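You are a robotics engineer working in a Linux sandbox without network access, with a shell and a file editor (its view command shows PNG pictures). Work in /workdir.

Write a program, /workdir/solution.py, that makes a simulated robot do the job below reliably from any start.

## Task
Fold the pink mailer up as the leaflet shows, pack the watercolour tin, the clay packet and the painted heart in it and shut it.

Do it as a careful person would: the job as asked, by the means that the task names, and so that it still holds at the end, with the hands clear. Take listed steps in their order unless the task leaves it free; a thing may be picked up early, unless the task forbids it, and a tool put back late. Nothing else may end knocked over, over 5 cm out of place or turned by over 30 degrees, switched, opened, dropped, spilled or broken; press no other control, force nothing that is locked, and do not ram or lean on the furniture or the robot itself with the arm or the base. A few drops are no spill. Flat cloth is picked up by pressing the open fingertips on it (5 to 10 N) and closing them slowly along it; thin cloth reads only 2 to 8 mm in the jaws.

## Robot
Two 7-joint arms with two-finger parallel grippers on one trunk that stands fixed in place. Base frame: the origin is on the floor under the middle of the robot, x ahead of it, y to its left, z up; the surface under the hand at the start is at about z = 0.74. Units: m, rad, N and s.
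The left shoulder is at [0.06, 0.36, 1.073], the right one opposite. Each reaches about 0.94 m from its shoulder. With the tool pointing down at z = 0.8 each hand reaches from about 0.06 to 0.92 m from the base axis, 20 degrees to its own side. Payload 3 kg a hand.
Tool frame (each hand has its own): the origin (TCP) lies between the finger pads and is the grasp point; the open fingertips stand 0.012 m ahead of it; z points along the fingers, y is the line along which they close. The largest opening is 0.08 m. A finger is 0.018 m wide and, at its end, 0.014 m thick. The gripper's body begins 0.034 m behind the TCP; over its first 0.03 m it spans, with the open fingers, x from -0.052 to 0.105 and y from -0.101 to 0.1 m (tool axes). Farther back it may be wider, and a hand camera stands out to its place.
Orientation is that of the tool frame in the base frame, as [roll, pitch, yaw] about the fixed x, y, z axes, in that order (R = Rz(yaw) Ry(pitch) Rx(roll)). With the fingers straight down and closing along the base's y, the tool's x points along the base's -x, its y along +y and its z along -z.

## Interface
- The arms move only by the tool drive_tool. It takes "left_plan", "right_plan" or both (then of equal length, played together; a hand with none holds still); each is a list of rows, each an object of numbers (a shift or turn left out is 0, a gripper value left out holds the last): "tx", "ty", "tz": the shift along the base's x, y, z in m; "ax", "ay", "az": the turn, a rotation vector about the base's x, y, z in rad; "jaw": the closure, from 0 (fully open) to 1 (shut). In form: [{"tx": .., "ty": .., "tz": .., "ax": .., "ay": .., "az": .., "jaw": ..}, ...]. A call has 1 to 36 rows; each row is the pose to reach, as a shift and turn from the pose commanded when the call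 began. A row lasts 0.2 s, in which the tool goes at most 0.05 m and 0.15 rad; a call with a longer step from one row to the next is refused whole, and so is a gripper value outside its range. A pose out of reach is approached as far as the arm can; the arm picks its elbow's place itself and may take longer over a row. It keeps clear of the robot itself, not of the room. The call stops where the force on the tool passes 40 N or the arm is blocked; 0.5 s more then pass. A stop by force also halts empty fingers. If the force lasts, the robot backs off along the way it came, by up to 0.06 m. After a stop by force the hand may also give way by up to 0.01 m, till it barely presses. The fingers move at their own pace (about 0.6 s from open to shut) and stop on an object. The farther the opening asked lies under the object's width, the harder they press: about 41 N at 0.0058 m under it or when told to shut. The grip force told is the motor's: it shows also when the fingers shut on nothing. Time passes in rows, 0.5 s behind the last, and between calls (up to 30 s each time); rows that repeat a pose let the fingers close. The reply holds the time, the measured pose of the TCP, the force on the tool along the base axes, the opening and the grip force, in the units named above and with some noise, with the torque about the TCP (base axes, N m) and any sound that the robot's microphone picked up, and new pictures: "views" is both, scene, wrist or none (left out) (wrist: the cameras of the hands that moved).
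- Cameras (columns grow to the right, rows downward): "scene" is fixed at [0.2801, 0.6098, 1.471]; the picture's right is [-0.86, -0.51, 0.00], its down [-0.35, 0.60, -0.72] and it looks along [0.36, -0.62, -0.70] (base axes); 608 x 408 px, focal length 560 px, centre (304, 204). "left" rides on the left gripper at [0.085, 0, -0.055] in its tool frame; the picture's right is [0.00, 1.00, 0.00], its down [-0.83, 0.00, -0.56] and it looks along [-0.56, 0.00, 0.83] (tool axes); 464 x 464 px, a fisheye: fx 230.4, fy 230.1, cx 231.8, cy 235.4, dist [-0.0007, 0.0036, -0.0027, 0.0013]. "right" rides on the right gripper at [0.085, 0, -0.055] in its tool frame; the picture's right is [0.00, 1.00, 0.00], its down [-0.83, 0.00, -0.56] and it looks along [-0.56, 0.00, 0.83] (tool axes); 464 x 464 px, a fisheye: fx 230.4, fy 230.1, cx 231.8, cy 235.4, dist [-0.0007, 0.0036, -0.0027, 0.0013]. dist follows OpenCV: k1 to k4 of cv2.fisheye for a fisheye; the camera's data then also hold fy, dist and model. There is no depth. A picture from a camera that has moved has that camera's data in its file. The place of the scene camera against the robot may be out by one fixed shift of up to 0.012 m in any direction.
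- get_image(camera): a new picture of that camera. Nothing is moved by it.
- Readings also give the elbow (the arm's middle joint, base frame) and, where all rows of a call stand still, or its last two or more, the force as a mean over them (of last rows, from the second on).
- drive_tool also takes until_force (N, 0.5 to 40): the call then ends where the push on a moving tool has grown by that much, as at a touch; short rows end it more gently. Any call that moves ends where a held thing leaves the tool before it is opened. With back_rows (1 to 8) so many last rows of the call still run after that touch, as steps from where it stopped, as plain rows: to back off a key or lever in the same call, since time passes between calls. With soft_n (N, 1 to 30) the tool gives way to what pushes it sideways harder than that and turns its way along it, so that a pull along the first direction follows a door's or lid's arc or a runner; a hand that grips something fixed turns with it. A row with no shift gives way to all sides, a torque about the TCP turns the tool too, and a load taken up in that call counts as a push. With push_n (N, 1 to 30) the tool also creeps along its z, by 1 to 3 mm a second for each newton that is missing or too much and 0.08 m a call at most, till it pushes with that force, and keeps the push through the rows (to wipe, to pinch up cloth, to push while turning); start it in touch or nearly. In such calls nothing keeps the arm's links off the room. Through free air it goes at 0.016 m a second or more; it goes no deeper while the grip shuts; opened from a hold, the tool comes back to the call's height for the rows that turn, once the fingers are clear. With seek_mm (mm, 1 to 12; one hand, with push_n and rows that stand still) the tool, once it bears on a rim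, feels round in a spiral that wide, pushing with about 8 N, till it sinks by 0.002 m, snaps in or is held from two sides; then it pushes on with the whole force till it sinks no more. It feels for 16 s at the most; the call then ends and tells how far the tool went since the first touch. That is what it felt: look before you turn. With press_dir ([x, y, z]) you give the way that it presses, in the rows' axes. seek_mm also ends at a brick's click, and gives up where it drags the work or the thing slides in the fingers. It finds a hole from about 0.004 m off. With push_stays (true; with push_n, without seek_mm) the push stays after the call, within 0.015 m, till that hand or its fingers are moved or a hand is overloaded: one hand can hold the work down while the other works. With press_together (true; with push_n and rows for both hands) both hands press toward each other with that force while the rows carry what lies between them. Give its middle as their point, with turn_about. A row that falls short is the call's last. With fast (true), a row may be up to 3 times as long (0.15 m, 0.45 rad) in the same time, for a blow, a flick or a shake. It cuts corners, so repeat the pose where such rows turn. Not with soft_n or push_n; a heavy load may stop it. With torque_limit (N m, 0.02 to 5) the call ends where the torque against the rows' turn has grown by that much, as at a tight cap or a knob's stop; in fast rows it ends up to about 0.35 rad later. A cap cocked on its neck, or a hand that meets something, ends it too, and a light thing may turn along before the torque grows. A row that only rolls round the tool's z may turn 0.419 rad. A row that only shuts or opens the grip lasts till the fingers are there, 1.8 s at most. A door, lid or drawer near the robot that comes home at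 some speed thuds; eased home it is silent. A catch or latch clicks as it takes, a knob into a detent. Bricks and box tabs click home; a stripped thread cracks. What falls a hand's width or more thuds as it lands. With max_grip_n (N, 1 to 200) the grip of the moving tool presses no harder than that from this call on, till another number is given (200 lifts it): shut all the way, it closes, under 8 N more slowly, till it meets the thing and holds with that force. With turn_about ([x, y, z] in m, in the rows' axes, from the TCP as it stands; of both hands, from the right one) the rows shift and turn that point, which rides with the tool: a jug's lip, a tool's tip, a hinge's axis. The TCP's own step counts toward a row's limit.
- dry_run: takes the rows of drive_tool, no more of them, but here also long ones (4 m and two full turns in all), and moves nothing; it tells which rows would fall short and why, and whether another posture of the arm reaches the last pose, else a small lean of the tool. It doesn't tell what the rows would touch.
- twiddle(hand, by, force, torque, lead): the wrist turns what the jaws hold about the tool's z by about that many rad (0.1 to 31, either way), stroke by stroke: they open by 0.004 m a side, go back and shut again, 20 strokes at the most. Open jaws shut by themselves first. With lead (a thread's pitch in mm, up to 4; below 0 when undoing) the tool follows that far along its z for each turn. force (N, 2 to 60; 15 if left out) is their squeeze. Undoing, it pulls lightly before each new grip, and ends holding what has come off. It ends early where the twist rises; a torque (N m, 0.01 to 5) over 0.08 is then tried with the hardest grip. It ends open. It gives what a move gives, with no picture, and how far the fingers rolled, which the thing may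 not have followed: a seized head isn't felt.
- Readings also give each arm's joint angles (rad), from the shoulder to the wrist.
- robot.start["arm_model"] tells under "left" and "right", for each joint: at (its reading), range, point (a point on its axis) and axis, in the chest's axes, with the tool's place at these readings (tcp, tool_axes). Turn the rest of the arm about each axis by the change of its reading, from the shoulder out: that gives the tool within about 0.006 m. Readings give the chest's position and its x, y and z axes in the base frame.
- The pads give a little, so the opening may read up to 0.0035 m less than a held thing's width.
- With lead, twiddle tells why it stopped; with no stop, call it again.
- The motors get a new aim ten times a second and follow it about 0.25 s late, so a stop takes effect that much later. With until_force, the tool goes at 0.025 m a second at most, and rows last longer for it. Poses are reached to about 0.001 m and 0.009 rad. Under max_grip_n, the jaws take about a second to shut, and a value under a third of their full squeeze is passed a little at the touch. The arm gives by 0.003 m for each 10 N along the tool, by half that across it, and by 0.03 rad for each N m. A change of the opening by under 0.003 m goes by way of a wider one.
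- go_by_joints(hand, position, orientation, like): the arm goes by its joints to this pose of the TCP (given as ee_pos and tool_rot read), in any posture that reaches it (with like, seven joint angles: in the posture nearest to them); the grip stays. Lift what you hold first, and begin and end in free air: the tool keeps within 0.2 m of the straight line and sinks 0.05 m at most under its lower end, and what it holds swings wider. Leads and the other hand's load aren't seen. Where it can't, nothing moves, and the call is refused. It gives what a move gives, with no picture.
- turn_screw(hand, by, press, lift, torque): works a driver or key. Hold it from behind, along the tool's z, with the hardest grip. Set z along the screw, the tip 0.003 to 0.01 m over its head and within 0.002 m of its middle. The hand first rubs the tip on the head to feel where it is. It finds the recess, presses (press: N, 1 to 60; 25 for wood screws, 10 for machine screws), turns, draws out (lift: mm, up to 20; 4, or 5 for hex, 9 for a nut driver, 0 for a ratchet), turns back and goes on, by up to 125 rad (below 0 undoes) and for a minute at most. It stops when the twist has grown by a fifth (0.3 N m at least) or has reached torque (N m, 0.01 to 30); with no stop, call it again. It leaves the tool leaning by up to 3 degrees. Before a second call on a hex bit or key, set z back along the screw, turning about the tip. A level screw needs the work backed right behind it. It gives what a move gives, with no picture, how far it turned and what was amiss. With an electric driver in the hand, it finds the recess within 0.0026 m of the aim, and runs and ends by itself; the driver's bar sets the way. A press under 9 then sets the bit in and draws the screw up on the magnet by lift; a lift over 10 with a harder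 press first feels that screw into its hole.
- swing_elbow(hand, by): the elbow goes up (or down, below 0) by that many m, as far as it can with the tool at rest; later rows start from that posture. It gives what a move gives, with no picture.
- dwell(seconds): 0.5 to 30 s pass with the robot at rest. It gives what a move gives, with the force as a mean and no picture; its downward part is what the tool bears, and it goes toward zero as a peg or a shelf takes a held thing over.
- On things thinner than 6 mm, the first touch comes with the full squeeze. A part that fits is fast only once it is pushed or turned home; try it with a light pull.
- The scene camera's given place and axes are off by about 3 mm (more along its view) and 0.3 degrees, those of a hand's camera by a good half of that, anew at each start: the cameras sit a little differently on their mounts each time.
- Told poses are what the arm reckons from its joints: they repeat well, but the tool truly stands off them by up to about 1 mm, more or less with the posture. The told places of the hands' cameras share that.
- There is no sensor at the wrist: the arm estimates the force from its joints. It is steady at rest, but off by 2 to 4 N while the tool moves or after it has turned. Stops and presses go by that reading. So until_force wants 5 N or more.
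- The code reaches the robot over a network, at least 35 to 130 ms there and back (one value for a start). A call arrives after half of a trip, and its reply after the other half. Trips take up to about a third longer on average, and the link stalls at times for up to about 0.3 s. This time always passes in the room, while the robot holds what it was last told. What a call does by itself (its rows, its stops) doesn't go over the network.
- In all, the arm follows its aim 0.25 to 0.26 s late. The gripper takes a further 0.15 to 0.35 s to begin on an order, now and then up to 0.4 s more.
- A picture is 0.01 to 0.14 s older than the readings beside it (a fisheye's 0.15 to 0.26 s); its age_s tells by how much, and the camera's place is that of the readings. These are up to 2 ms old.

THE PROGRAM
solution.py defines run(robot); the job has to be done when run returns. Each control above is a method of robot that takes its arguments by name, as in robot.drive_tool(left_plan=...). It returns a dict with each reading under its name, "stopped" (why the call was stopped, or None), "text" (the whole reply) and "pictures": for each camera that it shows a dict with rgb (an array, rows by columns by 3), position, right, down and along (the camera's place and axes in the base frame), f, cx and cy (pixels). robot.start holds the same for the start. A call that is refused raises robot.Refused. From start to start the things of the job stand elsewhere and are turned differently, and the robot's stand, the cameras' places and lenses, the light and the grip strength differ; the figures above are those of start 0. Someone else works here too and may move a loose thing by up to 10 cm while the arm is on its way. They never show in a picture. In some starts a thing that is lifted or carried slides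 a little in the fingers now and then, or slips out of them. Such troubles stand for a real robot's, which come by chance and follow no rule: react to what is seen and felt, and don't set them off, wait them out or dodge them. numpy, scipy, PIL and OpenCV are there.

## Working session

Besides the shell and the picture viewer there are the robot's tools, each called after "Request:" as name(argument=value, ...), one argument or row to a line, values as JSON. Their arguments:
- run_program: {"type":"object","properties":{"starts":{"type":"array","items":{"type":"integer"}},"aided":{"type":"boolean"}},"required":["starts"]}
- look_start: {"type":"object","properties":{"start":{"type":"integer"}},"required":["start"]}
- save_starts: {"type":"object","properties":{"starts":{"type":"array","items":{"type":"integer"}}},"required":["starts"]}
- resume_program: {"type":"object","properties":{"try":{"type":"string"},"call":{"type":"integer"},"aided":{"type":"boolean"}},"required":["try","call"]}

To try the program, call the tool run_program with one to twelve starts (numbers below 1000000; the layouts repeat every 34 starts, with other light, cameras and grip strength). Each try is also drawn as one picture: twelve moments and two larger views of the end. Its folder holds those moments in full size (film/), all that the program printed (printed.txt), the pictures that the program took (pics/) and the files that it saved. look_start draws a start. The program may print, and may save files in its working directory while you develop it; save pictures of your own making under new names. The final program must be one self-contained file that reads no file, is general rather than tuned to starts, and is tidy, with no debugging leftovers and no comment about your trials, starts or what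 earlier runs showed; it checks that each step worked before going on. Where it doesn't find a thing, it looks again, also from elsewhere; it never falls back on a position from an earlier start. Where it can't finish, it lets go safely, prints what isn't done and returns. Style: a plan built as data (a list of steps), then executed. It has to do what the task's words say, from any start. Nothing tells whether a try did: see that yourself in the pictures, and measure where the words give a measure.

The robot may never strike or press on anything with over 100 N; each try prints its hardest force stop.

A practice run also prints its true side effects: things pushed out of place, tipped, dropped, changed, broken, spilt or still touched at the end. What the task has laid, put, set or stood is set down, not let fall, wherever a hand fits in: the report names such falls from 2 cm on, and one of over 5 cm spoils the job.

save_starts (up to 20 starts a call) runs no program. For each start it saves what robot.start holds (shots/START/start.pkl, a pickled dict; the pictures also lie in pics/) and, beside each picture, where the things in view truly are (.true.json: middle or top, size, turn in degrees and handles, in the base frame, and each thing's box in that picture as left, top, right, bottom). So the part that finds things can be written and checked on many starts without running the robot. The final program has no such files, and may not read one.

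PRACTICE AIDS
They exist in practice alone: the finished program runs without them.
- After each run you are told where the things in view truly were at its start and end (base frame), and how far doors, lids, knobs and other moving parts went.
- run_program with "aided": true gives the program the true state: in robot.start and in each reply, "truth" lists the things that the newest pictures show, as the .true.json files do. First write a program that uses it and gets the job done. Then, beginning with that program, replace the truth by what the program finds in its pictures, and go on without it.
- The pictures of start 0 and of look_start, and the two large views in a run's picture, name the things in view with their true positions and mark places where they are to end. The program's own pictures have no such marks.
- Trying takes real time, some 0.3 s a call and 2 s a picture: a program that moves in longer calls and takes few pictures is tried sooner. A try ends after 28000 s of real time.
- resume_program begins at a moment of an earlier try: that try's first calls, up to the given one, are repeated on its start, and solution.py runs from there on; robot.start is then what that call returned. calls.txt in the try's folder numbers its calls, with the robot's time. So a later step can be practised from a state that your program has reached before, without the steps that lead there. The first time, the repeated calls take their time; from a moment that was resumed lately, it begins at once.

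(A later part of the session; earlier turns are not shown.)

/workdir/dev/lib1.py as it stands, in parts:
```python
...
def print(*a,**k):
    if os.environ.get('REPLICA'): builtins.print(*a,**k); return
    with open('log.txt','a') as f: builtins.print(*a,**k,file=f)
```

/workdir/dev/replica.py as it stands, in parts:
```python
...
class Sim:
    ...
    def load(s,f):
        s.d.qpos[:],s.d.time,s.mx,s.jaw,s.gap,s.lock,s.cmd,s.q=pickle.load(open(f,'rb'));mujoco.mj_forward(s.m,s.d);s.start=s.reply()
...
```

```bash
cd /workdir; cat dev/st2.py dev/st3.py; cat dev/last.sh dev/l.sh
```

```text
BACKF=[-8.7,0,12]; CAMF=[8.7,0,12]; SG={'left':1,'right':-1}
def F(b,h): return b.F.T@b.last[h+'_force']
def hold(b,h,x,y,R,top=70,z0=6.5,N=18,low=14):
    b.move(**{h:[P([x,y,top],R,80),P([x,y,low],R,80)]},free=True); f0=F(b,h)
    b.move(**{h:P([x,y,z0-4],R)},v=4)
    for k in range(2):
        f=F(b,h)-f0; b.move(**{h:b.rel(h,[f[0]/4,f[1]/4,-np.clip(N-f[2],-9,9)/2.6])},v=3,tag=f'hold{f.round()}')
def unhold(b,h,z=70):
    b.move(**{h:b.rel(h,[0,0,14])},v=5); b.move(**{h:b.rel(h,[0,0,z])},free=True)
def shift(b,xt):
    o=b.F.T@(np.array([xt,b.o[1],740])-b.o); Q=b.F.T
    def both(f): return {h:f(s) for h,s in SG.items()}
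    b.move(**both(lambda s:[P([58,s*188,90],DOWN,0,CAMF),P([58,s*188,8],DOWN,0,CAMF)]),free=True)
    b.move(**both(lambda s:P([58,s*188,-1],DOWN,0,CAMF)),v=3,tag='touch'); z={s:b.tip(h)[2]+.5 for h,s in SG.items()}
    b.move(**both(lambda s:[P([58,s*188,z[s]],DOWN,0,CAMF),P([50,s*188,z[s]],DOWN,0,CAMF),P(o+Q@[50,s*188,z[s]],Q@DOWN,0,CAMF)]),v=6,tag='shift')
    b.move(**{h:[b.rel(h,[6,0,3]),b.rel(h,[6,0,120])] for h in SG},free=True); b.reframe()
def scoop(px,r,a,Y,l,d):
    """face of the finger, d above its tip, at the lower corner of an edge r from the hinge at px"""
    return P([px-r*cosd(a)-1.5*sind(a),Y,1.5+r*sind(a)-1.5*cosd(a)],att(180,l,180),0,[8.7,0,12-d])
def crease_back(b,A=58):
    Y=-65
    hold(b,'left',90,25,att(180,12,0),N=15)
    b.move(right=[P([-60,Y-100,120],att(90),0),P([-140,Y-20,80],att(170,15,180),0),scoop(54,195,0,Y,40,18)],free=True)
    b.move(right=scoop(54,172,0,Y,40,18),v=8)
    def arc(a): return scoop(54,171.5,a,Y,40-.1*a,18)
    b.move(right=[arc(a) for a in range(4,31,4)],v=12,tag='b28')
    b.move(right=[arc(a) for a in range(30,A+1,4)],v=12,tag='bA'); b.truth(['scene'])
    b.move(right=[arc(a) for a in range(A-6,-1,-6)]+[scoop(54,180,0,Y,40,18)],v=20,tag='b0')
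    b.move(left=b.rel('left',[0,0,14]),v=5); b.move(left=[b.rel('left',[0,20,90]),P([18,20,100],att(180,15,0),80)],free=True,tag='free'); b.truth(['left'])
def crease_front(b,Y=-65):
    hold(b,'left',18,20,att(180,15,0),low=30,N=22); b.reframe(['right'])
    def arc(a): return scoop(-54,64.5+a*.04*(a<50),a,Y,np.interp(a,[0,70],[40,25]),18)
    def tip(a,r=50): return scoop(-54,r,a,Y,25,0)
    b.move(right=[scoop(-54,72,0,Y,40,18),arc(0)],v=8)
    b.move(right=[arc(a) for a in range(5,36,5)],v=8,tag='f35')
    b.move(right=[arc(a) for a in range(40,76,5)]+[tip(80,47),tip(92)],v=8,tag='f85')
    b.move(right=[tip(70),tip(55),scoop(-54,75,35,Y,25,0)],v=15,tag='f rel')
    b.move(right=P([-130,-100,110],att(160,10,180)),free=True); unhold(b,'left')
def fold_back(b,T=10):
    def pt(x,z,l=0,y=30): return P([x,y,z],att(0,l,180),0,CAMF)
    def arc(a,r=203): return pt(54+r*cosd(a)+1.5*sind(a),1.5+r*sind(a)-1.5*cosd(a))
    def edge(a,c=3): return pt(54+(226-c)*cosd(a)+1.5*sind(a)+2,226*sind(a)-25,np.interp(a,[20,60],[6,0]))
    b.move(left=[P([120,60,200],att(-45),0),pt(280,135,10)],free=True)
    b.reframe(['left']); a0=b.old.get('BW',22)
    b.move(left=edge(a0,-8),tag='behind')
    for a,a1 in((a0,45),(50,90)): b.move(left=[edge(a) for a in np.arange(a,a1+1,5)],v=20,tag=f'bw{a1}')
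    b.move(left=[arc(a) for a in range(95,141,5)]+[arc(143)],v=20,tag='bw143')
    b.truth(['right']); b.last=b.r.dwell(seconds=T)
    b.move(left=[arc(a) for a in range(130,89,-10)]+[edge(80),edge(70),pt(130,260),pt(60,270,0,220)],v=40,tag='bw rel'); b.truth(['scene','right'])
def fold_front(b,T=10,Y=-55,A=145):
    def pt(x,z): return P([x,Y,z],att(-90,20,90),0,[8.7,13,12])
    def arc(a,r=50): return pt(-54-r*cosd(a)-1.5*sind(a),1.5+r*sind(a)-1.5*cosd(a))
    b.move(right=P([-20,-178,100],att(90,15,-90),80),left=P([-20,40,120],att(-120,15,70),0))
    hold(b,'right',0,-178,att(90,15,-90),N=24); b.reframe(['right'])
    b.move(left=[pt(-120,80),pt(-118,22)],v=25)
    b.move(left=[pt(-104,24),pt(-88,36),pt(-72,45),arc(90)],v=8,tag='fw90')
    b.move(left=[arc(a) for a in range(95,126,5)],v=8,tag='fw125')
    b.move(left=[arc(a) for a in range(130,A+1,5)],v=8,tag='fwA'); b.truth(['left'])
    b.last=b.r.dwell(seconds=T)
    b.move(left=[arc(a) for a in range(A-10,69,-10)]+[pt(-95,50),pt(-100,110)],v=15,tag='fw rel'); b.truth(['scene','right'])
def ear_side(b,h,T=8):
    s=SG[h]; R=att(s*90,50,s*90)
    def one(f,u,y,z=23): g=62-u; return P([f*(56-u-g/2),s*y,z],R,g,CAMF)
    def two(u,y,z=23): return P([0,s*y,z],R,112-2*u,CAMF)
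    b.move(**{h:[P([-20,s*200,130],att(0,20,s*90),76),one(1,-14,180,80)]},free=True)
    for f in(1,-1):
        b.move(**{h:[one(f,-14,150),one(f,-14,127)]},free=True,v=20,tag='at ear')
        b.move(**{h:[one(f,*k) for k in((5,127),(21,122))]},v=8,tag='e30')
        b.move(**{h:[one(f,*k) for k in((32,113),(39,101))]},v=8,tag='e70')
        b.move(**{h:[one(f,32,118),one(f,16,135),one(f,16,150)]},v=20,tag='e rel'); b.truth([h])
    b.move(**{h:[two(16,150),two(16,122)]},free=True,v=20,tag='at two')
    b.move(**{h:[two(21,121),two(32,113),two(39,100),two(38,80)]},v=8,tag='e100')
    b.move(**{h:two(42,64)},v=8,tag='e130'); b.truth([h])
    b.last=b.r.dwell(seconds=T)
    b.move(**{h:[two(42,110),two(42,150)]},v=20,tag='e rel'); b.truth([h])
    b.move(**{h:[two(42,190,90),P([0,s*200,110],att(0,20,s*90),80)]},free=True)
def ears(b):
    ear_side(b,'left')
    hold(b,'left',0,178,att(-90,15,90)); unhold(b,'right',100); b.reframe(['right'])
    ear_side(b,'right'); unhold(b,'left',100)
def both(f): return {h:f(s) for h,s in SG.items()}
OTHER={'left':'right','right':'left'}; XS=-8
def side(s,y,z,l=0,g=0,d=0,pad=False):
    """inner finger's outer face, d above its tip, (or its pad-side tip corner) at (y,z)"""
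    return P([XS,s*y,z],att(0,l,90*s),g,[0,-s*(g/2+(0 if pad else 14)),12-d])
def vgrip(s,p,r,l,yo=91):
    """inner wall p below horizontal, touched r from its hinge; outer finger's tip at yo"""
    y,z=81.3-r*cosd(p)-1.5*sind(p),64.5-r*sind(p)+1.5*cosd(p)
    return side(s,y,z,l,(yo-y)/cosd(l),pad=True)
def wall_grip(s,a,g,d=45,roll=0,dz=0):
    Q=rot('x',-s*roll); o=np.array([0,s*110,0])
    return P(o+Q@([-54-d*cosd(a),s*55,1.5+d*sind(a)+dz]-o),Q@rot('y',a-90)@att(-s*90,25,s*90),g)
def pinch(b,h,a=75):
    s=SG[h]
    b.move(**{h:[wall_grip(s,a,36,100),wall_grip(s,a,36)]},free=True,v=25)
    b.move(**{h:[wall_grip(s,a,g) for g in(26,16,8,0,0)]},tag='pinch')
    b.move(**{h:[wall_grip(s,a,0,dz=-1) for a in np.linspace(a,87,4)[1:]]},tag='upright',views='wrist')
def unpinch(b,h):
    s=SG[h]; b.move(**{h:[wall_grip(s,87,g) for g in(10,20,30,36)]+[wall_grip(s,84,36,110)]},v=25,free=True)
def arc(a,r=112): return 88.2+r*cosd(a),r*sind(a)
def prop_lid(b,h,X=48):
    s=SG[h]
    def at(x,z): return P([x,s*50,z],att(-s*90,25,s*90),80,[0,s*40,12])
    b.move(**{h:[at(-30,250),at(150,250),at(150,192)]},free=True,tag='behind',views='wrist')
    b.move(**{h:[at(120,192),at(80,203),at(X,205)]},v=8,tag='prop',views='wrist'); b.truth([OTHER[h]])
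def unprop(b,h): b.move(**{h:[b.rel(h,[30,0,0]),b.rel(h,[30,0,60]),b.rel(h,[-80,SG[h]*150,60])]},v=20,free=True)
def raise_side(b,h):
    s=SG[h]; o=OTHER[h]
    def under(y,z): return P([XS,s*y,z],att(s*90,50,s*90),0,CAMF)
    b.move(**{h:[P([0,s*230,110],att(0,20,s*90),0),under(232,70),under(232,22)],o:wall_grip(-s,87,0,roll=7)},tag='rolled',views='wrist')
    b.move(**{h:under(204,22)},v=10)
    b.move(**{o:[wall_grip(-s,87,0,roll=k,dz=-1) for k in(6,4,2,0)]},tag='down',views='wrist')
    b.move(**{h:[under(*arc(a)) for a in range(15,76,6)]},v=15,tag='s75',views='wrist')
    b.move(**{h:[under(*arc(a)) for a in(60,45)]+[under(230,90),side(s,215,70,45)]},v=25,tag='s rel',views='wrist')
def roll_over(b,h):
    s=SG[h]
    b.move(**{h:[side(s,*arc(a),45) for a in range(30,91,6)]},v=15,tag='s90',views='wrist')
    b.move(**{h:[side(s,88-k*6,112-k*2,45,k*10) for k in range(1,7)]},v=6,tag='o130',views='wrist')
    b.move(**{h:side(s,48,81,45,62,pad=True)},v=8,tag='o150',views='wrist')
def lock_side(b,h):
    s=SG[h]
    b.move(**{h:[vgrip(s,p,38,40) for p in(-10,0)]},v=8,tag='v0',views='wrist')
    b.move(**{h:[vgrip(s,p,36,l) for p,l in((10,35),(20,30),(25,20))]},v=8,tag='v25',views='wrist')
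    b.move(**{h:[vgrip(s,p,36,l) for p,l in((35,15),(45,10),(55,5))]},v=8,tag='v55',views='wrist')
    b.move(**{h:[vgrip(s,p,36,0) for p in(65,72)]},v=5,tag='v72',views='wrist')
    b.move(**{h:vgrip(s,80,36,0)},v=5,tag='v80',views='wrist')
    b.move(**{h:[P([XS,s*y,28],DOWN,g) for y,g in((84.7,12),(84.7,0),(84.7,0))]},v=5,tag='squeeze',views='wrist'); b.truth([OTHER[h]])
def seat(b,h):
    s=SG[h]
    b.move(**{h:[P([XS,s*84.7,30],DOWN,0)]*3},tag='shut',views='wrist')
    b.move(**{h:[P([XS,s*84.7,30],DOWN,15)]*2},tag='loose',views='wrist')
    for z in(22,20,18,16,14): b.move(**{h:P([XS,s*84.7,z],DOWN,15)},v=1.5,tag=f'palm{z}',views='wrist')
    b.move(**{h:[P([XS,s*85,28],DOWN,40)]*3+[P([XS,s*85,74],DOWN,40),P([XS,s*200,130],DOWN,40)]},v=20,tag='out',views='both')
def second(b):
    b.move(left=P([-20,230,130],DOWN,0),free=True); b.reframe(['right'])
    pinch(b,'right',85); b.reframe(['right']); raise_side(b,'left'); roll_over(b,'left'); lock_side(b,'left'); seat(b,'left'); unpinch(b,'right')
#!/bin/bash
d=$(ls -d /workdir/runs/*|sort -V|tail -1); date +%H:%M; echo $d; cat $d/log.txt; ls $d/pics/ | grep png | tr '\n' ' ' | sed 's/.png//g'
#!/bin/bash
/workdir/dev/last.sh 2>/dev/null | uniq | grep -v '^hold\|^at ear\|\] $'
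```

```bash
cd /workdir; cat runs/028_start0/log.txt | head -60; cat runs/029*/log.txt; ls runs/028_start0 runs/028_start0/pics runs/028_start0/film; python3 - <<'E'
import json,glob
for f in sorted(glob.glob('shots/0/pics/*true.json'))[:1]:
    for t in json.load(open(f)) if isinstance(json.load(open(f)),list) else json.load(open(f)).get('things',[]): print(t)
E
```

```text
     T [-68   0   0   2   0] BW=71 FW=87 RO=27 RT=1 RI=1 LFE=76 RFE=77 LBE=75 RBE=74
     frame [495.   75.4] 1.7
s90 t=227.6 | r e[-0.9  0.   0.1] F[-1 -4  0] g0.0
     T  RO=86 RT=5 RI=4 RFE=89 RBE=88
o130 t=230.7 | r e[-0.2 -0.   1.5] F[-2 -2  5] g60.6
     T  RO=90 RT=35 RI=12 RBE=93
o150 t=232.5 | r e[-0.7  0.1  0.7] F[-1  0  0] g61.6
     T  RO=89 RT=60
     T  RT=63 RI=11
behind t=238.0 | l e[0. 0. 0.] F[-5  0  0] g80.0
     T [1 3 0 0 0] FW=85 RO=86 RT=65 RI=10 RBE=88 TK=1
prop t=241.7 | l e[-0.   0.3 -0.6] F[-2  1  1] g80.0
     T [0 4 0 0 0] BW=91 LID=2
     T [0 4 0 0 0] 
v0 t=242.9 | r e[-0.2  0.3  0.6] F[ 0 -1  1] g61.7
     T [-1  4  0  0  0] RT=85
v25 t=244.4 | r e[ 0.4 -0.2  1.2] F[-3  1  1] g45.7
     T [0 2 0 0 0] RT=90 RI=27
v55 t=246.2 | r e[-0.   0.2  0.8] F[-3  2  2] g32.0
     T [0 3 0 0 0] RO=89 RT=96 RI=50
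v72 t=247.3 | r e[-0.   0.9  1.4] F[-2  1  4] g22.3
     T  RI=62
v80 t=248.7 | r e[0.  1.1 2.5] F[-3  2  5] g18.7
     T  RT=89 RI=75
squeeze t=250.6 | r e[0.7 1.5 4.2] F[-5  1 10] g13.7
     T [ 2 -1  0  0  0] RO=90 RT=73 RI=98 RBE=90
     T [ 2 -1  0  0  0] 
out t=254.9 | r e[-0.3 -0.2 -0.2] F[-2  1  0] g40.3
     T [1 2 0 0 0] RT=69 RI=109
     T [1 2 0 0 0] 
shut t=251.9 | r e[0.6 1.3 2.4] F[-5  3 13] g13.4
     T [ 2 -1  0  0  0] BW=91 FW=86 RO=90 RT=72 RI=99 LFE=76 RFE=90 LBE=75 RBE=90 LID=2 TK=1
loose t=254.4 | r e[0.4 0.9 2.4] F[-2 -2  0] g15.4
     T [ 1 -1  0  0  0] RO=89 RT=76 RI=95
palm22 t=256.3 | r e[0.3 0.6 2. ] F[-4  0 14] g16.0
     T [ 1 -2  0  0  0] RT=74 RI=98
palm20 t=257.4 | r e[0.4 0.5 2.3] F[-4 -1 15] g16.1
     T [ 1 -2  0  0  0] 
palm18 t=258.5 | r e[0.5 0.5 4.2] F[-5 -1 18] g16.1
     T [ 1 -2  0  0  0] 
palm16 t=259.6 | r e[0.7 0.5 6. ] F[-8 -3 24] g16.1
     T [ 1 -2  0  0  0] 
palm14 t=260.6 | r e[0.8 0.5 8. ] F[-9 -3 29] g16.1
     T [ 1 -2  0  0  0] 
out t=263.9 | r e[-1.5 -1.3 -3.7] F[-1  1  0] g40.1
     T [ 1 -3  0  0  0] 
     T [ 1 -3  0  0  0] 
     frame [496.  72.] 1.7
pinch t=277.0 | r e[ 0.5 -0.2 -0.3] F[ 3 -2 -2] g2.8
upright t=278.3 | r e[ 0.1 -0.   0.5] F[ 1 -3  3] g2.8
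     T  FW=87 RO=87 RT=63 RI=81
     frame [496.1  71.8] 1.7
rolled t=283.0 | l e[-0.3  0.5  0.2] F[ 2  1 -1] g0.0 | r e[ 0.  -0.1 -0.1] F[ 2 -3 -1] g2.8
     T [ 0 -2 12  0  7] FW=86
down t=285.8 | r e[ 0.5 -0.3  0.8] F[ 3 -2  1] g2.8
     T  FW=87 LO=9 LT=5 LI=5
s75 t=288.7 | l e[0.2 0.5 0.1] F[ 3  2 -1] g0.0
     T [ 2 -1  0 -1  0] LO=69 LT=8 RT=57 LI=7 RI=87 LFE=87 LBE=86
s rel t=293.4 | l e[0.3 0.2 0.2] F[-1 -1 -1] g0.0
     T  BW=86 LO=29 LT=2 LI=1 LFE=78 LBE=76
s90 t=296.7 | l e[0.1 0.8 0.4] F[-1  1  0] g0.0
     T  LO=86 LT=6 RT=59 LI=4 RI=85 LFE=89 LBE=89
o130 t=299.8 | l e[-0.3  0.9  1. ] F[-2  0  2] g60.2
     T  LO=90 LT=35 RT=60 LI=12 LBE=90
o150 t=301.6 | l e[-0.6  0.4  0.8] F[-1  1  0] g62.2
     T  LT=58 LI=11 RI=83
v0 t=303.3 | l e[-0.7  0.6  1. ] F[0 0 1] g62.5
     T  LT=81 RT=62
v25 t=304.8 | l e[0.  0.6 0.9] F[0 0 3] g45.6
     T  LT=98 LI=15 RI=82
v55 t=306.6 | l e[-0.2 -0.1  0.8] F[-1  1  3] g31.8
     T  RT=63 LI=45
v72 t=308.2 | l e[0.  0.1 1.3] F[ 0 -2  2] g22.2
     T  LI=62
v80 t=310.0 | l e[ 0.3 -1.   3. ] F[-1 -1  8] g18.8
     T  LO=89 LT=91 LI=73
squeeze t=312.1 | l e[ 0.1 -1.6  4.5] F[-3 -4 10] g14.5
     T  LT=76 LI=94
shut t=313.5 | l e[ 0.4 -1.1  2.7] F[-3 -3  9] g13.0
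     T  LT=72 LI=100 RI=80
loose t=315.6 | l e[ 0.2 -0.7  2.9] F[ 1 -1  0] g15.2
     T  LT=74 LI=98
palm22 t=317.4 | l e[ 0.7 -1.2  2.5] F[ 0 -3  4] g15.5
palm20 t=318.5 | l e[ 0.2 -1.6  2.6] F[ 1 -3  4] g15.6
palm18 t=319.6 | l e[ 0.5 -1.5  3.9] F[-1 -4  6] g15.6
palm16 t=320.7 | l e[ 0.6 -1.5  5.8] F[-1 -2 11] g15.6
palm14 t=321.7 | l e[ 0.9 -1.5  7.6] F[-3 -2 15] g15.6
out t=325.0 | l e[-0.7  0.2  0.1] F[0 0 0] g39.6
     T  LO=50 LT=56 LI=56
     T [11 -7  0  4  0] FW=83 RO=50 RT=54 RI=57 LFE=80 RFE=80 LBE=76 RBE=77 LID=0
runs/028_start0:
calls.txt
film
film.png
log.txt
pics
printed.txt
q.txt
solution.py

runs/028_start0/film:
00_219s.png
01_219s.png
02_232s.png
03_232s.png
04_246s.png
05_246s.png
06_255s.png
07_255s.png
08_259s.png
09_259s.png
10_259s.png
11_259s.png

runs/028_start0/pics:
142_right.json
142_right.png
143_right.json
143_right.png
144_right.json
144_right.png
145_right.json
145_right.png
146_right.json
146_right.png
149_right.json
149_right.png
150_left.json
150_left.png
151_left.json
151_left.png
152_right.json
152_right.png
153_right.json
153_right.png
154_right.json
154_right.png
155_right.json
155_right.png
157_right.json
157_right.png
158_right.json
158_right.png
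159_right.json
159_right.png
160_left.json
160_left.png
161_right.json
161_right.png
161_scene.json
161_scene.png
163_scene.json
163_scene.png
164_left.json
164_left.png
165_right.json
165_right.png
{'name': 'pink mailer', 'centre': [0.563, 0.075, 0.741], 'size': [0.176, 0.108, 0.003], 'yaw': -90.0, 'tilt': 0, 'foot_top_z': [0.74, 0.743], 'box': [132, 99, 271, 176]}
{'name': 'watercolour tin', 'centre': [0.635, -0.308, 0.754], 'size': [0.07, 0.044, 0.016], 'yaw': -91.0, 'tilt': 0, 'foot_top_z': [0.746, 0.762], 'box': [10, 186, 42, 213]}
{'name': 'pink mailer inside', 'top': [0.567, 0.075, 0.743], 'size': [0.132, 0.081], 'yaw': -90.0}
{'name': 'clay packet', 'centre': [0.55, -0.301, 0.754], 'size': [0.062, 0.036, 0.016], 'yaw': -100.0, 'tilt': 0, 'foot_top_z': [0.746, 0.762], 'box': [-1, 143, 32, 177]}
{'name': 'painted heart', 'centre': [0.465, -0.294, 0.754], 'size': [0.049, 0.04, 0.016], 'yaw': -85.0, 'tilt': 0, 'foot_top_z': [0.746, 0.762], 'box': [-4, 98, 26, 136]}
{'name': 'pink mailer back wall', 'centre': [0.649, 0.075, 0.741], 'moves': 'turns', 'axis': [0.0, -1.0, 0.0], 'pivot': [0.617, 0.075, 0.741], 'now': -0.0, 'shut_open': [90.0, 0.0], 'box': [149, 172, 263, 211]}
{'name': 'pink mailer left outer wall', 'centre': [0.563, 0.195, 0.741], 'moves': 'turns', 'axis': [1.0, 0.0, 0.0], 'pivot': [0.563, 0.163, 0.741], 'now': -0.0, 'shut_open': [90.0, 0.0], 'box': [261, 98, 320, 176]}
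{'name': 'pink mailer left back ear', 'centre': [0.647, 0.184, 0.741], 'handles': [[0.643, 0.202, 0.741]], 'moves': 'turns', 'axis': [1.0, 0.0, 0.0], 'pivot': [0.649, 0.16, 0.741], 'now': 0.0, 'shut_open': [90.0, 0.0], 'box': [260, 174, 295, 209]}
{'name': 'pink mailer left wall top', 'centre': [0.563, 0.23, 0.741], 'moves': 'turns', 'axis': [1.0, 0.0, 0.0], 'pivot': [0.563, 0.226, 0.741], 'now': 0.0, 'shut_open': [90.0, 0.0], 'box': [299, 105, 323, 173]}
{'name': 'pink mailer front wall', 'centre': [0.478, 0.075, 0.741], 'moves': 'turns', 'axis': [0.0, 1.0, 0.0], 'pivot': [0.509, 0.075, 0.741], 'now': 0.0, 'shut_open': [90.0, 0.0], 'box': [131, 57, 270, 108]}
{'name': 'pink mailer left front ear', 'centre': [0.479, 0.184, 0.741], 'handles': [[0.483, 0.202, 0.741]], 'moves': 'turns', 'axis': [1.0, 0.0, 0.0], 'pivot': [0.477, 0.16, 0.741], 'now': -0.0, 'shut_open': [90.0, 0.0], 'box': [261, 58, 307, 101]}
{'name': 'gift board', 'centre': [0.55, -0.301, 0.743], 'size': [0.13, 0.25, 0.006], 'yaw': -95.0, 'tilt': 0, 'foot_top_z': [0.74, 0.746], 'box': [-30, 62, 85, 222]}
{'name': 'pink mailer lid', 'centre': [0.732, 0.075, 0.741], 'moves': 'turns', 'axis': [0.0, -1.0, 0.0], 'pivot': [0.68, 0.075, 0.741], 'now': -0.0, 'shut_open': [90.0, 0.0], 'box': [160, 210, 255, 260]}
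{'name': 'pink mailer left lid wing', 'centre': [0.733, 0.175, 0.741], 'handles': [[0.743, 0.198, 0.741]], 'moves': 'turns', 'axis': [1.0, 0.0, 0.0], 'pivot': [0.731, 0.152, 0.741], 'now': 0.0, 'shut_open': [90.0, 0.0], 'box': [252, 211, 284, 256]}
{'name': 'pink mailer left inner wall', 'centre': [0.563, 0.264, 0.741], 'handles': [[0.563, 0.287, 0.741]], 'moves': 'turns', 'axis': [1.0, 0.0, 0.0], 'pivot': [0.563, 0.233, 0.741], 'now': 0.0, 'shut_open': [90.0, 0.0], 'box': [302, 105, 362, 177]}
{'name': 'pink mailer right back ear', 'centre': [0.647, -0.034, 0.741], 'handles': [[0.643, -0.052, 0.741]], 'moves': 'turns', 'axis': [-1.0, 0.0, 0.0], 'pivot': [0.649, -0.01, 0.741], 'now': 0.0, 'shut_open': [90.0, 0.0], 'box': [122, 175, 157, 210]}
```

```bash
cd /workdir; cat dev/replica.py dev/rr.py dev/clr.py dev/cam.py dev/mont.py
```

```text
"""Own rough model (from measurements) of blank + floating hands, with the robot's call interface."""
import numpy as np, mujoco, cv2, pickle, itertools
from scipy.spatial.transform import Rotation as Rot
from scipy.spatial import ConvexHull
from scipy.optimize import least_squares
def sym(h): return h+[(x,-y) for x,y in h[::-1]]
PAN=[('base',None,None,None,sym([(-54,88),(54,88)]),0),
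 ('front wall','base',(-54,0),(0,1,0),sym([(-116.5,85),(-54,85)]),170),
 ('back wall','base',(54,0),(0,-1,0),sym([(54,85),(117,85)]),170),
 ('lid','back wall',(117,0),(0,-1,0),sym([(117,77),(222,77)]),154),
 ('tuck flap','lid',(222,0),(0,-1,0),sym([(222,71),(264,71),(275,66),(280,55)]),142)]
for s,n in((1,'left'),(-1,'right')):
    m=lambda L:[(x,s*y) for x,y in L]; ax=(s,0,0)
    ear=[(56.5,85),(56.5,131),(60,134.5),(99,134.5),(113,110),(115,85)]
    PAN+=[(n+' front ear','front wall',(-86,85*s),ax,m([(-x,y) for x,y in ear]),58),(n+' back ear','back wall',(86,85*s),ax,m(ear),58),
     (n+' lid wing','lid',(168,77*s),ax,m([(119.5,77),(130,100),(150,118),(166,130),(198,130),(216,77)]),97),
     (n+' outer wall','base',(0,88.2*s),ax,m([(-54,88.2),(54,88.2),(54,151.2),(-54,151.2)]),108),
     (n+' wall top',n+' outer wall',(0,151.2*s),ax,m([(-51,151.2),(51,151.2),(51,158.1),(-51,158.1)]),102),
     (n+' inner wall',n+' wall top',(0,158.1*s),ax,m([(-51,158.1),(51,158.1),(48.5,219),(-48.5,219)]),102)]
def box(x,y,z): return list(itertools.product(x,y,z))
def cyl(r,z): return [(r*np.cos(a),r*np.sin(a),k) for a in np.arange(12)*np.pi/6 for k in z]
HAND={'body':box((-16,16),(-100,100),(-34,))+box((-22,22),(-102,102),(-70,))+box((-23,23),(-92,92),(-112,))+cyl(32,(-95,-105)),
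 'bbox':box((-52,-29),(-17,17),(-44,-80)),'cam':[(x,y,z) for x,z in((75,-62),(94,-47),(110,-69),(91,-84)) for y in(-14,14)],
 'rod':box((28,),(-5,5),(-88,-99))+box((85,),(-5,5),(-66,-77)),'l7':cyl(45,(-103,-160)),'l6':cyl(50,(-160,-285))}
FING={'f':box((-8.75,8.75),(9,14),(12.2,))+box((-9,9),(9,15),(-7,))+box((-10.4,10.4),(20,26),(-22,))+box((-10.5,10.5),(0,26),(-41,)),'pad':box((-8.5,8.5),(0,9.5),(-6,11.4))}
def vs(v): return ' '.join(f'{x/1000:.5f}' for x in np.ravel(v))
class Refused(Exception): pass
ARM=pickle.load(open('/workdir/shots/0/start.pkl','rb'))['arm_model']
for a in ARM.values():
    for k in ('point','axis','at','range','tool_axes'): a[k]=np.array(a[k],float)
def fk(h,q):
    a=ARM[h];R=np.eye(3);t=np.array([0,0,1.073]);pts=[];ax=[]
    for i in range(7):
        p=a['point'][i];pts.append(R@p+t);ax.append(R@a['axis'][i]);Q=cv2.Rodrigues(a['axis'][i]*(q[i]-a['at'][i]))[0];t=t+R@(p-Q@p);R=R@Q
    return R@a['tcp']+t,R@a['tool_axes'].T,np.array(pts),np.array(ax)
def ik(h,p,R,q):
    lo,hi=ARM[h]['range'].T;q=q.copy()
    for it in range(25):
        pp,RR,pts,ax=fk(h,q);e=np.r_[p-pp,.3*cv2.Rodrigues(R@RR.T)[0].ravel()]
        if np.linalg.norm(e)<3e-4 and it>1: break
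        J=np.r_[np.cross(ax,pp-pts).T,.3*ax.T];Ji=J.T@np.linalg.inv(J@J.T+2e-4*np.eye(6))
        n=.1*(np.maximum(lo+.3-q,0)-np.maximum(q-hi+.3,0))
        q=np.clip(q+np.clip(Ji@e+(n-Ji@J@n)*(it<6),-.2,.2),lo,hi)
    return q,np.linalg.norm(e)
def balls(h,q):
    p,R,P,A=fk(h,q);z=R[:,2];w=P[5];f=(P[3]-w)/np.linalg.norm(P[3]-w);g=A[4]*np.sign(A[4]@f)
    caps=[(p-.135*z,p-.245*z,.05),(w-.005*A[5],w+.075*A[5],.058),(w+.085*A[5],w+.07*A[5]+.15*g,.04),(w+.17*g,w+.36*g,.062),(P[3]-.05*A[3],P[3]+.05*A[3],.07)]
    return np.array([[*(a+(b-a)*t),r] for a,b,r in caps for t in np.linspace(0,1,6)])
def hull_pts(V):
    V=np.array(V,float)/1000;H=ConvexHull(V);return np.unique(np.round(np.concatenate([V[H.simplices[:,i]]*t+V[H.simplices[:,i-1]]*(1-t) for i in range(3) for t in np.linspace(0,1,9)]),3),axis=0),np.unique(H.equations.round(4),axis=0)
HP={n:hull_pts(v) for n,v in HAND.items()};ALLP=np.concatenate([v[0] for v in HP.values()])
def clearance(q,cmd):
    B={h:balls(h,q[h]) for h in q};L,Rr=B['left'],B['right'];W={h:ALLP@cmd[h][1].T+cmd[h][0] for h in q}
    arm=(np.linalg.norm(L[:,None,:3]-Rr[None,:,:3],axis=2)-L[:,3,None]-Rr[None,:,3]).min();hand=1
    for h,o in(('left','right'),('right','left')):
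        arm=min(arm,(np.linalg.norm(W[h][::5,None]-B[o][None,:18,:3],axis=2)-B[o][:18,3]).min()-.03)
        X=(W[h]-cmd[o][0])@cmd[o][1];hand=min(hand,*[(X@e[:,:3].T+e[:,3]).max(1).min() for _,e in HP.values()])
    return arm*1000,hand*1000,min(min(W[h][:,2].min(),(B[h][:,2]-B[h][:,3]).min()) for h in q)*1000-740
class Sim:
    Refused=Refused
    def __init__(s,frame=(563,75,0),mu=0.45,My=0.8,kin=False):
        s.My=My;s.kin=kin;A=[];s.verts={}
        def geom(n,v,**k):
            A.append(f'<mesh name="{n}" vertex="{vs(v)}"/>');s.verts[n]=np.array(v,float)/1000
            return f'<geom name="{n}" type="mesh" mesh="{n}" '+' '.join(f'{a}="{b}"' for a,b in k.items())+'/>'
        def body(P,pp):
            n,_,piv,ax,poly,L=P;piv=np.array(piv or(0,0),float)
            g=geom(n,[(x-piv[0],y-piv[1],z) for x,y in poly for z in(-1.45,1.45)],density=165)
            head=f'<body name="{n}" pos="{vs([*(piv-pp),0])}"><joint name="{n}" axis="{ax[0]} {ax[1]} {ax[2]}" damping="{L*2e-5}" armature="2e-5" range="-30 131"/>' if ax else f'<body name="base" pos="{vs([frame[0],frame[1],741.5])}" euler="0 0 {frame[2]}"><freejoint/>'
            return head+g+''.join(body(c,piv) for c in PAN if c[1]==n)+'</body>'
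        W=body(PAN[0],0);s.cmd={'left':(np.array([.58,frame[1]/1000+.05,1.02]),np.diag([-1.,1,-1])),'right':(np.array([.52,frame[1]/1000-.4,1.03]),np.diag([-1.,1,-1]))};act='';eq=''
        for h in s.cmd:
            k=h[0].upper()
            W+=f'<body name="{h}" gravcomp="1" pos="{vs(s.cmd[h][0]*1000)}" quat="0 0 1 0"><joint type="free" name="{h}"/><inertial pos="0 0 0" mass="1" diaginertia=".01 .01 .01"/>'+''.join(geom(k+'.'+n,v) for n,v in HAND.items())
            for sg in(1,-1):
                W+=f'<body name="{h}{sg}" gravcomp="1"><inertial pos="0 0 0" mass=".05" diaginertia="1e-5 1e-5 1e-5"/><joint name="{h}{sg}" type="slide" axis="0 {sg} 0" damping="100" armature="1"/>'+''.join(geom(f'{k}.{n}{"+" if sg>0 else "-"}',np.array(v)*[1,sg,1],friction=1.0 if n=='pad' else mu) for n,v in FING.items())+'</body>'
            W+='</body>';eq+=f'<joint joint1="{h}1" joint2="{h}-1" solref="0.003 1"/>';act+=f'<exclude body1="{h}1" body2="{h}-1"/>'
        s.m=m=mujoco.MjModel.from_xml_string(f'<mujoco><option timestep="0.001" integrator="implicitfast" cone="elliptic" impratio="300"/><default><geom friction="{mu}" solref="0.003 1" solimp="0.97 0.995 0.0005"/></default><asset>{"".join(A)}</asset><worldbody><geom name="table" type="plane" size="2 2 1" pos="0 0 .74"/>{W}</worldbody><equality>{eq}</equality><contact>{act}</contact></mujoco>')
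        s.d=mujoco.MjData(m);s.names=[p[0] for p in PAN[1:]];s.qi=np.array([m.joint(n).qposadr[0] for n in s.names]);s.vi=np.array([m.joint(n).dofadr[0] for n in s.names])
        s.L=np.array([p[5] for p in PAN[1:]])/1000;s.mx=np.full(16,np.radians(12));s.jaw={h:0. for h in s.cmd};s.gap={h:.08 for h in s.cmd};s.grip={h:35. for h in s.cmd};s.lock=np.zeros(16,bool)
        for h in s.cmd:
            for sg in(1,-1): s.d.joint(f'{h}{sg}').qpos[0]=.04
        s.q={h:np.array(ARM[h]['at']) for h in s.cmd};s.frames=[];s.con={}
        mujoco.mj_forward(m,s.d);s.start=s.reply()
    def pose(s,**A):
        for k,a in A.items():
            i=s.names.index(k.replace('_',' '));s.d.qpos[s.qi[i]]=np.radians(a);s.mx[i]=np.radians(a/.62+12)
        mujoco.mj_forward(s.m,s.d);s.start=s.reply()
    def save(s,f): pickle.dump((s.d.qpos.copy(),s.d.time,s.mx,s.jaw,s.gap,s.lock,s.cmd,s.q),open(f,'wb'))
    def load(s,f):
        s.d.qpos[:],s.d.time,s.mx,s.jaw,s.gap,s.lock,s.cmd,s.q=pickle.load(open(f,'rb'));mujoco.mj_forward(s.m,s.d);s.start=s.reply()
    def run(s,to,T):
        if s.kin:
            for h in to: s.d.joint(h).qpos[:]=np.r_[to[h][0],Rot.from_matrix(to[h][1]).as_quat(scalar_first=True)]
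            s.cmd=dict(to);s.d.time+=T;mujoco.mj_kinematics(s.m,s.d);return
        m,d=s.m,s.d;n=int(T*500);a=dict(s.cmd);rv={h:cv2.Rodrigues(to[h][1]@a[h][1].T)[0].ravel() for h in a}
        H=[(h,m.body(h).id,m.joint(h).dofadr[0],m.joint(h+'1').qposadr[0],m.joint(h+'1').dofadr[0]) for h in a]
        for i in range(1,n+1):
            for h,b,v,jq,jv in H:
                p=a[h][0]+(to[h][0]-a[h][0])*i/n;R=cv2.Rodrigues(rv[h]*i/n)[0]@a[h][1];Rb=d.xmat[b].reshape(3,3)
                d.qfrc_applied[v:v+3]=2500*(p-d.xpos[b])-90*(d.qvel[v:v+3]-(to[h][0]-a[h][0])/T)
                d.qfrc_applied[v+3:v+6]=35*cv2.Rodrigues(Rb.T@R)[0].ravel()-1*(d.qvel[v+3:v+6]-Rb.T@rv[h]/T)
                s.gap[h]+=np.clip(.08*(1-s.jaw[h])-(.004 if s.jaw[h]==1 else 0)-s.gap[h],-2.7e-4,2.7e-4)
                d.qfrc_applied[jv:jv+2]=np.clip(7000*(s.gap[h]-2*d.qpos[jq]),-s.grip[h],40)+max(0,-d.qpos[jq])*1e5
            th=d.qpos[s.qi];s.mx=np.maximum(s.mx,th);r=.62*(s.mx-np.radians(12))
            d.qfrc_applied[s.vi]=-s.My*s.L*np.clip((th-r)/(s.mx-r),-1,1)
            for k in(7,13):
                if not s.lock[k] and abs(th[k]-1.571)<.1 and abs(th[k:k+3].sum()-4.712)<.05: s.lock[k:k+3]=True;s.con['CLICK']=0
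            d.qfrc_applied[s.vi[s.lock]]=-1.*(th[s.lock]-np.pi/2)
            mujoco.mj_step(m,d,2)
            if i%20==0:
                f=np.zeros(6);c={}
                for j in range(d.ncon):
                    g=sorted(m.geom(x).name for x in d.contact[j].geom)
                    if '.' in g[0]+g[1]: mujoco.mj_contactForce(m,d,j,f);k='>'.join(g);c[k]=c.get(k,0)+f[0]
                for k in c: s.con[k]=max(s.con.get(k,0),c[k])
        s.cmd=dict(to)
    def drive_tool(s,left_plan=None,right_plan=None,max_grip_n=None,**k):
        a=dict(s.cmd);pl={h:p for h,p in(('left',left_plan),('right',right_plan)) if p};N=len(next(iter(pl.values())))
        for i in range(N):
            to=dict(a)
            for h,p in pl.items():
                r=p[i];to[h]=(a[h][0]+[r.get(x,0) for x in('tx','ty','tz')],Rot.from_rotvec([r.get(x,0) for x in('ax','ay','az')]).as_matrix()@a[h][1]);s.jaw[h]=r.get('jaw',s.jaw[h])
                if max_grip_n: s.grip[h]=min(35,max_grip_n)
                assert np.linalg.norm(to[h][0]-s.cmd[h][0])<.0501
                s.q[h],e=ik(h,*to[h],s.q[h]);lo,hi=ARM[h]['range'].T;mg=np.minimum(s.q[h]-lo,hi-s.q[h]);mg[3]=min(mg[3],s.q[h][3]-.65)
                if e>.001: s.con['IK '+h]=max(s.con.get('IK '+h,0),e*1000)
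                if mg.min()<.08: k=f'lim{mg.argmin()+1} '+h;s.con[k]=min(s.con.get(k,99),mg.min()*100)
            for k,x,lim in zip(('ARM','HAND','LOW'),clearance(s.q,to),(25,10,6)):
                if x<lim: s.con[k]=min(s.con.get(k,99),x)
            s.run(to,.2)
        s.run(s.cmd,.5);return s.reply()
    def dwell(s,seconds): s.run(s.cmd,min(seconds,1));return s.reply()
    def get_image(s,camera): return s.reply()
    def reply(s):
        d=s.d;r={'stopped':None,'clock':round(d.time,1),'pictures':{},'text':'C '+', '.join(f'{k} {v:.0f}' for k,v in s.con.items()) if s.con else 'clock'};s.con={}
        for h in s.cmd:
            b=d.body(h);r[h+'_ee_pos']=b.xpos.copy();r[h+'_tool_rot']=Rot.from_matrix(b.xmat.reshape(3,3)).as_euler('xyz');r[h+'_force']=2500*(b.xpos-s.cmd[h][0]);r[h+'_finger_gap']=2*d.joint(h+'1').qpos[0];r[h+'_joint angles']=s.q[h]
        R=d.body('base').xmat.reshape(3,3)
        r['truth']=[{'name':'pink mailer','centre':np.round(d.body('base').xpos,4).tolist(),'yaw':round(np.degrees(np.arctan2(R[1,0],R[0,0]))-90,1),'tilt':round(np.degrees(np.arccos(min(1,R[2,2]))))}]+[{'name':'pink mailer '+n,'now':np.degrees(d.qpos[i]),'pivot':d.joint(n).xanchor.tolist(),'axis':d.joint(n).xaxis.tolist()} for n,i in zip(s.names,s.qi)]
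        return r
    def snap(s,tag,az=140,el=25):
        s.frames.append((tag,s.d.xpos.copy(),s.d.xmat.copy()))
    def film(s,az=140,el=25,cols=5,S=330,sc=850,sel=None,c=(0,0,.08)):
        ims=[];az,el=np.radians([az,el]);w=np.array([np.cos(az)*np.cos(el),np.sin(az)*np.cos(el),np.sin(el)]);u=np.array([-np.sin(az),np.cos(az),0]);v=np.cross(u,w);C=np.array([u,v,w])
        o=s.frames[0][1][s.m.body('base').id]+c
        for tag,xp,xm in(s.frames if sel is None else s.frames[sel]):
            im=np.full((S,S,3),(170,150,110),np.uint8);Z=np.full((S,S),-1e9);ID=np.zeros((S,S),int)
            for gi,(n,V) in enumerate(s.verts.items()):
                b=s.m.geom(n).bodyid[0];Q=(V@xm[b].reshape(3,3).T+xp[b]-o)@C.T*sc+[S/2,S/2,0];Hh=ConvexHull(Q)
                col=np.array((170,160,250) if '.' not in n else(70,70,70) if n[2:5] in('pad','cam','rod','bbo') else(240,240,240) if n[0]=='L' else(190,240,200))
                for t,e in zip(Hh.simplices,Hh.equations):
                    if e[2]<.02: continue
                    M=np.zeros((S,S),np.uint8);cv2.fillConvexPoly(M,np.int32(Q[t,:2]*16),1,8,4);y,x=np.nonzero(M);z=np.minimum(-(e[0]*x+e[1]*y+e[3])/e[2],Q[t,2].max());k=z>Z[y,x];y,x=y[k],x[k]
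                    Z[y,x]=z[k];im[y,x]=col*(.65+.35*np.clip(e[:3]@[.4,-.6,.69],-.5,1));ID[y,x]=gi+1
            im[1:,1:][(ID[1:,1:]!=ID[:-1,1:])|(ID[1:,1:]!=ID[1:,:-1])]//=2
            cv2.putText(im,tag,(3,14),0,.5,(0,0,0));ims.append(im)
        while len(ims)%cols: ims.append(ims[0]*0)
        cv2.imwrite('/workdir/pics/z.png',np.vstack([np.hstack(ims[i:i+cols]) for i in range(0,len(ims),cols)]))
import os,sys,time;os.environ['REPLICA']='1'
from replica import *
def setup(files,state=None,frame=(563,75,0),**k):
    G={}
    for f in ['lib1.py']+files: exec(open(f).read(),G)
    s=Sim(frame,**k)
    if state: s.load(state)
    b=G['Bot'](s,frame); b.reframe(); return G,s,b
EXT=[(563,75,0),(504,108,-12),(580,110,2),(580,260,4),(556,313,-8),(523,320,9),(510,267,11)]
def kin(files,fs,frames=EXT):
    import io,contextlib,re
    for fr in frames:
        out=[]
        with contextlib.redirect_stdout(io.StringIO()): G,s,b=setup(files,frame=fr,kin=True)
        b.reframe=b.truth=lambda *a:0; b.old={}
        for f in fs:
            o=io.StringIO();W={}
            with contextlib.redirect_stdout(o): exec(f,G,{'b':b})
            for i,l in enumerate(o.getvalue().split('\n')):
                m=re.match(r" *!! (.*) \['C (.*)'\]",l)
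                for x in(m.group(2).split(', ') if m else []):
                    k,v=x.rsplit(' ',1);v=float(v)*(-1 if 'IK' in k else 1)
                    if v<W.get(k,(99,))[0]: W[k]=(v,m.group(1)[:8] or i)
            out.append(f.split('(')[0]+':'+','.join(f'{k}={v:.0f}@{t}' for k,(v,t) in W.items()))
        print(fr,' | '.join(out))
from rr import *
from scipy.optimize import minimize
G,S,b=setup(['st2.py'],frame=(0,0,0),kin=True); globals().update({k:G[k] for k in('P','att','sind','cosd','rot')})
m,d=S.m,S.d
HG=[m.geom('L.'+n).id for n in('body','bbox','cam','rod','l7','l6')]; FG=[m.geom('L.'+n).id for n in('f+','f-')]
PG={p[0]:m.geom(p[0]).id for p in PAN}; PG['table']=m.geom('table').id
IDX={G['SHORT'][n]:i for n,i in zip(S.names,S.qi)}
def put(pose=None,right=None,**A):
    d.qpos[S.qi]=0
    for k,a in A.items(): d.qpos[IDX[k]]=np.radians(a)
    for h,q in(('left',pose),('right',right)):
        p,R,j=q or(np.array([0,0,2000.]),np.eye(3),0)
        d.joint(h).qpos[:]=np.r_[p/1000+[0,0,.74],Rot.from_matrix(R).as_quat(scalar_first=True)]
        d.joint(h+'1').qpos[0]=d.joint(h+'-1').qpos[0]=j/2000
def dists(skip=(),names=False):
    pr=[(g,p) for g in HG+FG for n,p in PG.items() if g in HG or n not in skip]
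    D=np.array([mujoco.mj_geomDistance(m,d,g,p,.03,None) for g,p in pr])*1000
    if names: return ' '.join(f'{m.geom(pr[i][0]).name[2:]}>{m.geom(pr[i][1]).name}={D[i]:.0f}' for i in np.argsort(D)[:4] if D[i]<20)
    return D
import numpy as np,cv2,json
def load(f):
    d=json.load(open(f.replace('.png','.json')));d['rgb']=cv2.imread(f)[...,::-1].copy();return d
def project(pic,P):
    q=(np.asarray(P,float)-pic['position'])@np.array([pic['right'],pic['down'],pic['along']]).T
    if pic.get('model')=='fisheye':
        r=np.hypot(q[...,0],q[...,1])+1e-12;t=np.arctan2(r,q[...,2]);k=pic['dist']
        s=t*(1+k[0]*t**2+k[1]*t**4+k[2]*t**6+k[3]*t**8)/r
    else: s=1/q[...,2]
    return np.stack([pic['cx']+pic['f']*q[...,0]*s,pic['cy']+pic.get('fy',pic['f'])*q[...,1]*s],-1)
def ortho(pic,o,eu,ev,us,vs):
    U,V=np.meshgrid(us,vs);P=np.array(o)+U[...,None]*eu+V[...,None]*ev
    uv=(project(pic,P)-0.5).astype(np.float32)
    return cv2.remap(pic['rgb'],uv[...,0],uv[...,1],cv2.INTER_CUBIC)
def grid(im,us,vs,step=0.02):
    im=im.copy()
    for k in range(-50,50):
        for ax,a in enumerate((us,vs)):
            i=np.argmin(abs(a-k*step))
            if abs(a[i]-k*step)<abs(a[1]-a[0]):
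                if ax==0: im[::4,i]=0;cv2.putText(im,str(round(k*step*1000)),(i+1,12),0,0.4,(255,255,0))
                else: im[i,::4]=0;cv2.putText(im,str(round(k*step*1000)),(0,i-2),0,0.4,(255,255,0))
    return im
import sys,cv2,numpy as np
def mont(out,files,cols=3,scale=1.0,flip=False):
    a=[]
    for f in files:
        i=cv2.imread(f)
        if flip and i.shape[0]==i.shape[1]: i=i[::-1,::-1].copy()
        i=cv2.resize(i,None,fx=scale,fy=scale,interpolation=cv2.INTER_CUBIC if scale>1 else cv2.INTER_AREA)
        cv2.putText(i,f.split('/')[-1][:-4],(4,16),0,0.55,(0,255,255),2); a.append(i)
    H=max(i.shape[0] for i in a);W=max(i.shape[1] for i in a)
    a=[cv2.copyMakeBorder(i,0,H-i.shape[0],0,W-i.shape[1],0) for i in a]
    while len(a)%cols:a.append(a[0]*0)
    cv2.imwrite(out,np.vstack([np.hstack(a[i:i+cols]) for i in range(0,len(a),cols)]))
if __name__=='__main__':
    mont('/workdir/pics/z.png',sys.argv[4:],int(sys.argv[1]),float(sys.argv[2]),int(sys.argv[3]))
```

```bash
cd /workdir; tail -22 runs/028_start0/solution.py; tail -8 runs/028_start0/calls.txt; python3 dev/mont.py 3 1.1 0 runs/028_start0/pics/{159_right,160_left,161_right,161_scene,164_left,165_right}.png
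```

```text
    b.move(**{o:[wall_grip(-s,87,0,roll=k,dz=-1) for k in(6,4,2,0)]},tag='down',views='wrist')
    b.move(**{h:[under(*arc(a)) for a in range(15,76,6)]},v=15,tag='s75',views='wrist')
    b.move(**{h:[under(*arc(a)) for a in(60,45)]+[under(230,90),side(s,215,70,45)]},v=25,tag='s rel',views='wrist')
def roll_over(b,h):
    s=SG[h]
    b.move(**{h:[side(s,*arc(a),45) for a in range(30,91,6)]},v=15,tag='s90',views='wrist')
    b.move(**{h:[side(s,88-k*6,112-k*2,45,k*10) for k in range(1,7)]},v=6,tag='o130',views='wrist')
    b.move(**{h:side(s,48,81,45,62,pad=True)},v=8,tag='o150',views='wrist')
def lock_side(b,h):
    s=SG[h]
    b.move(**{h:[vgrip(s,p,38,40) for p in(-10,0)]},v=8,tag='v0',views='wrist')
    b.move(**{h:[vgrip(s,p,36,l) for p,l in((10,35),(20,30),(25,20))]},v=8,tag='v25',views='wrist')
    b.move(**{h:[vgrip(s,p,36,l) for p,l in((35,15),(45,10),(55,5))]},v=8,tag='v55',views='wrist')
    b.move(**{h:[vgrip(s,p,36,0) for p in(65,72)]},v=5,tag='v72',views='wrist')
    b.move(**{h:vgrip(s,80,36,0)},v=5,tag='v80',views='wrist')
    b.move(**{h:[P([XS,s*y,28],DOWN,g) for y,g in((84.7,12),(84.7,0),(84.7,0))]},v=5,tag='squeeze',views='wrist'); b.truth([OTHER[h]])
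    b.move(**{h:[P([XS,s*85,28],DOWN,40)]*3+[P([XS,s*85,74],DOWN,40),P([XS,s*200,130],DOWN,40)]},v=20,tag='out',views='both')
def sides(b):
    for h in('right','left'):
        pinch(b,OTHER[h]); b.reframe([OTHER[h]]); raise_side(b,h); lock_side(b,h); unpinch(b,OTHER[h]); b.move(**{OTHER[h]:P([-20,-SG[h]*230,130],DOWN,0)},free=True); b.reframe([h])
def run(robot):
    b=Bot(robot); b.reframe(['right']); roll_over(b,'right'); unpinch(b,'left'); b.truth(['right']); prop_lid(b,'left'); lock_side(b,'right'); unprop(b,'left'); b.truth(['scene','left','right'])
126 248.7 s drive_tool
127 250.6 s drive_tool
128 250.8 s get_image
129 254.9 s drive_tool
130 258.6 s drive_tool
131 258.8 s get_image
132 258.9 s get_image
133 259.1 s get_image
```

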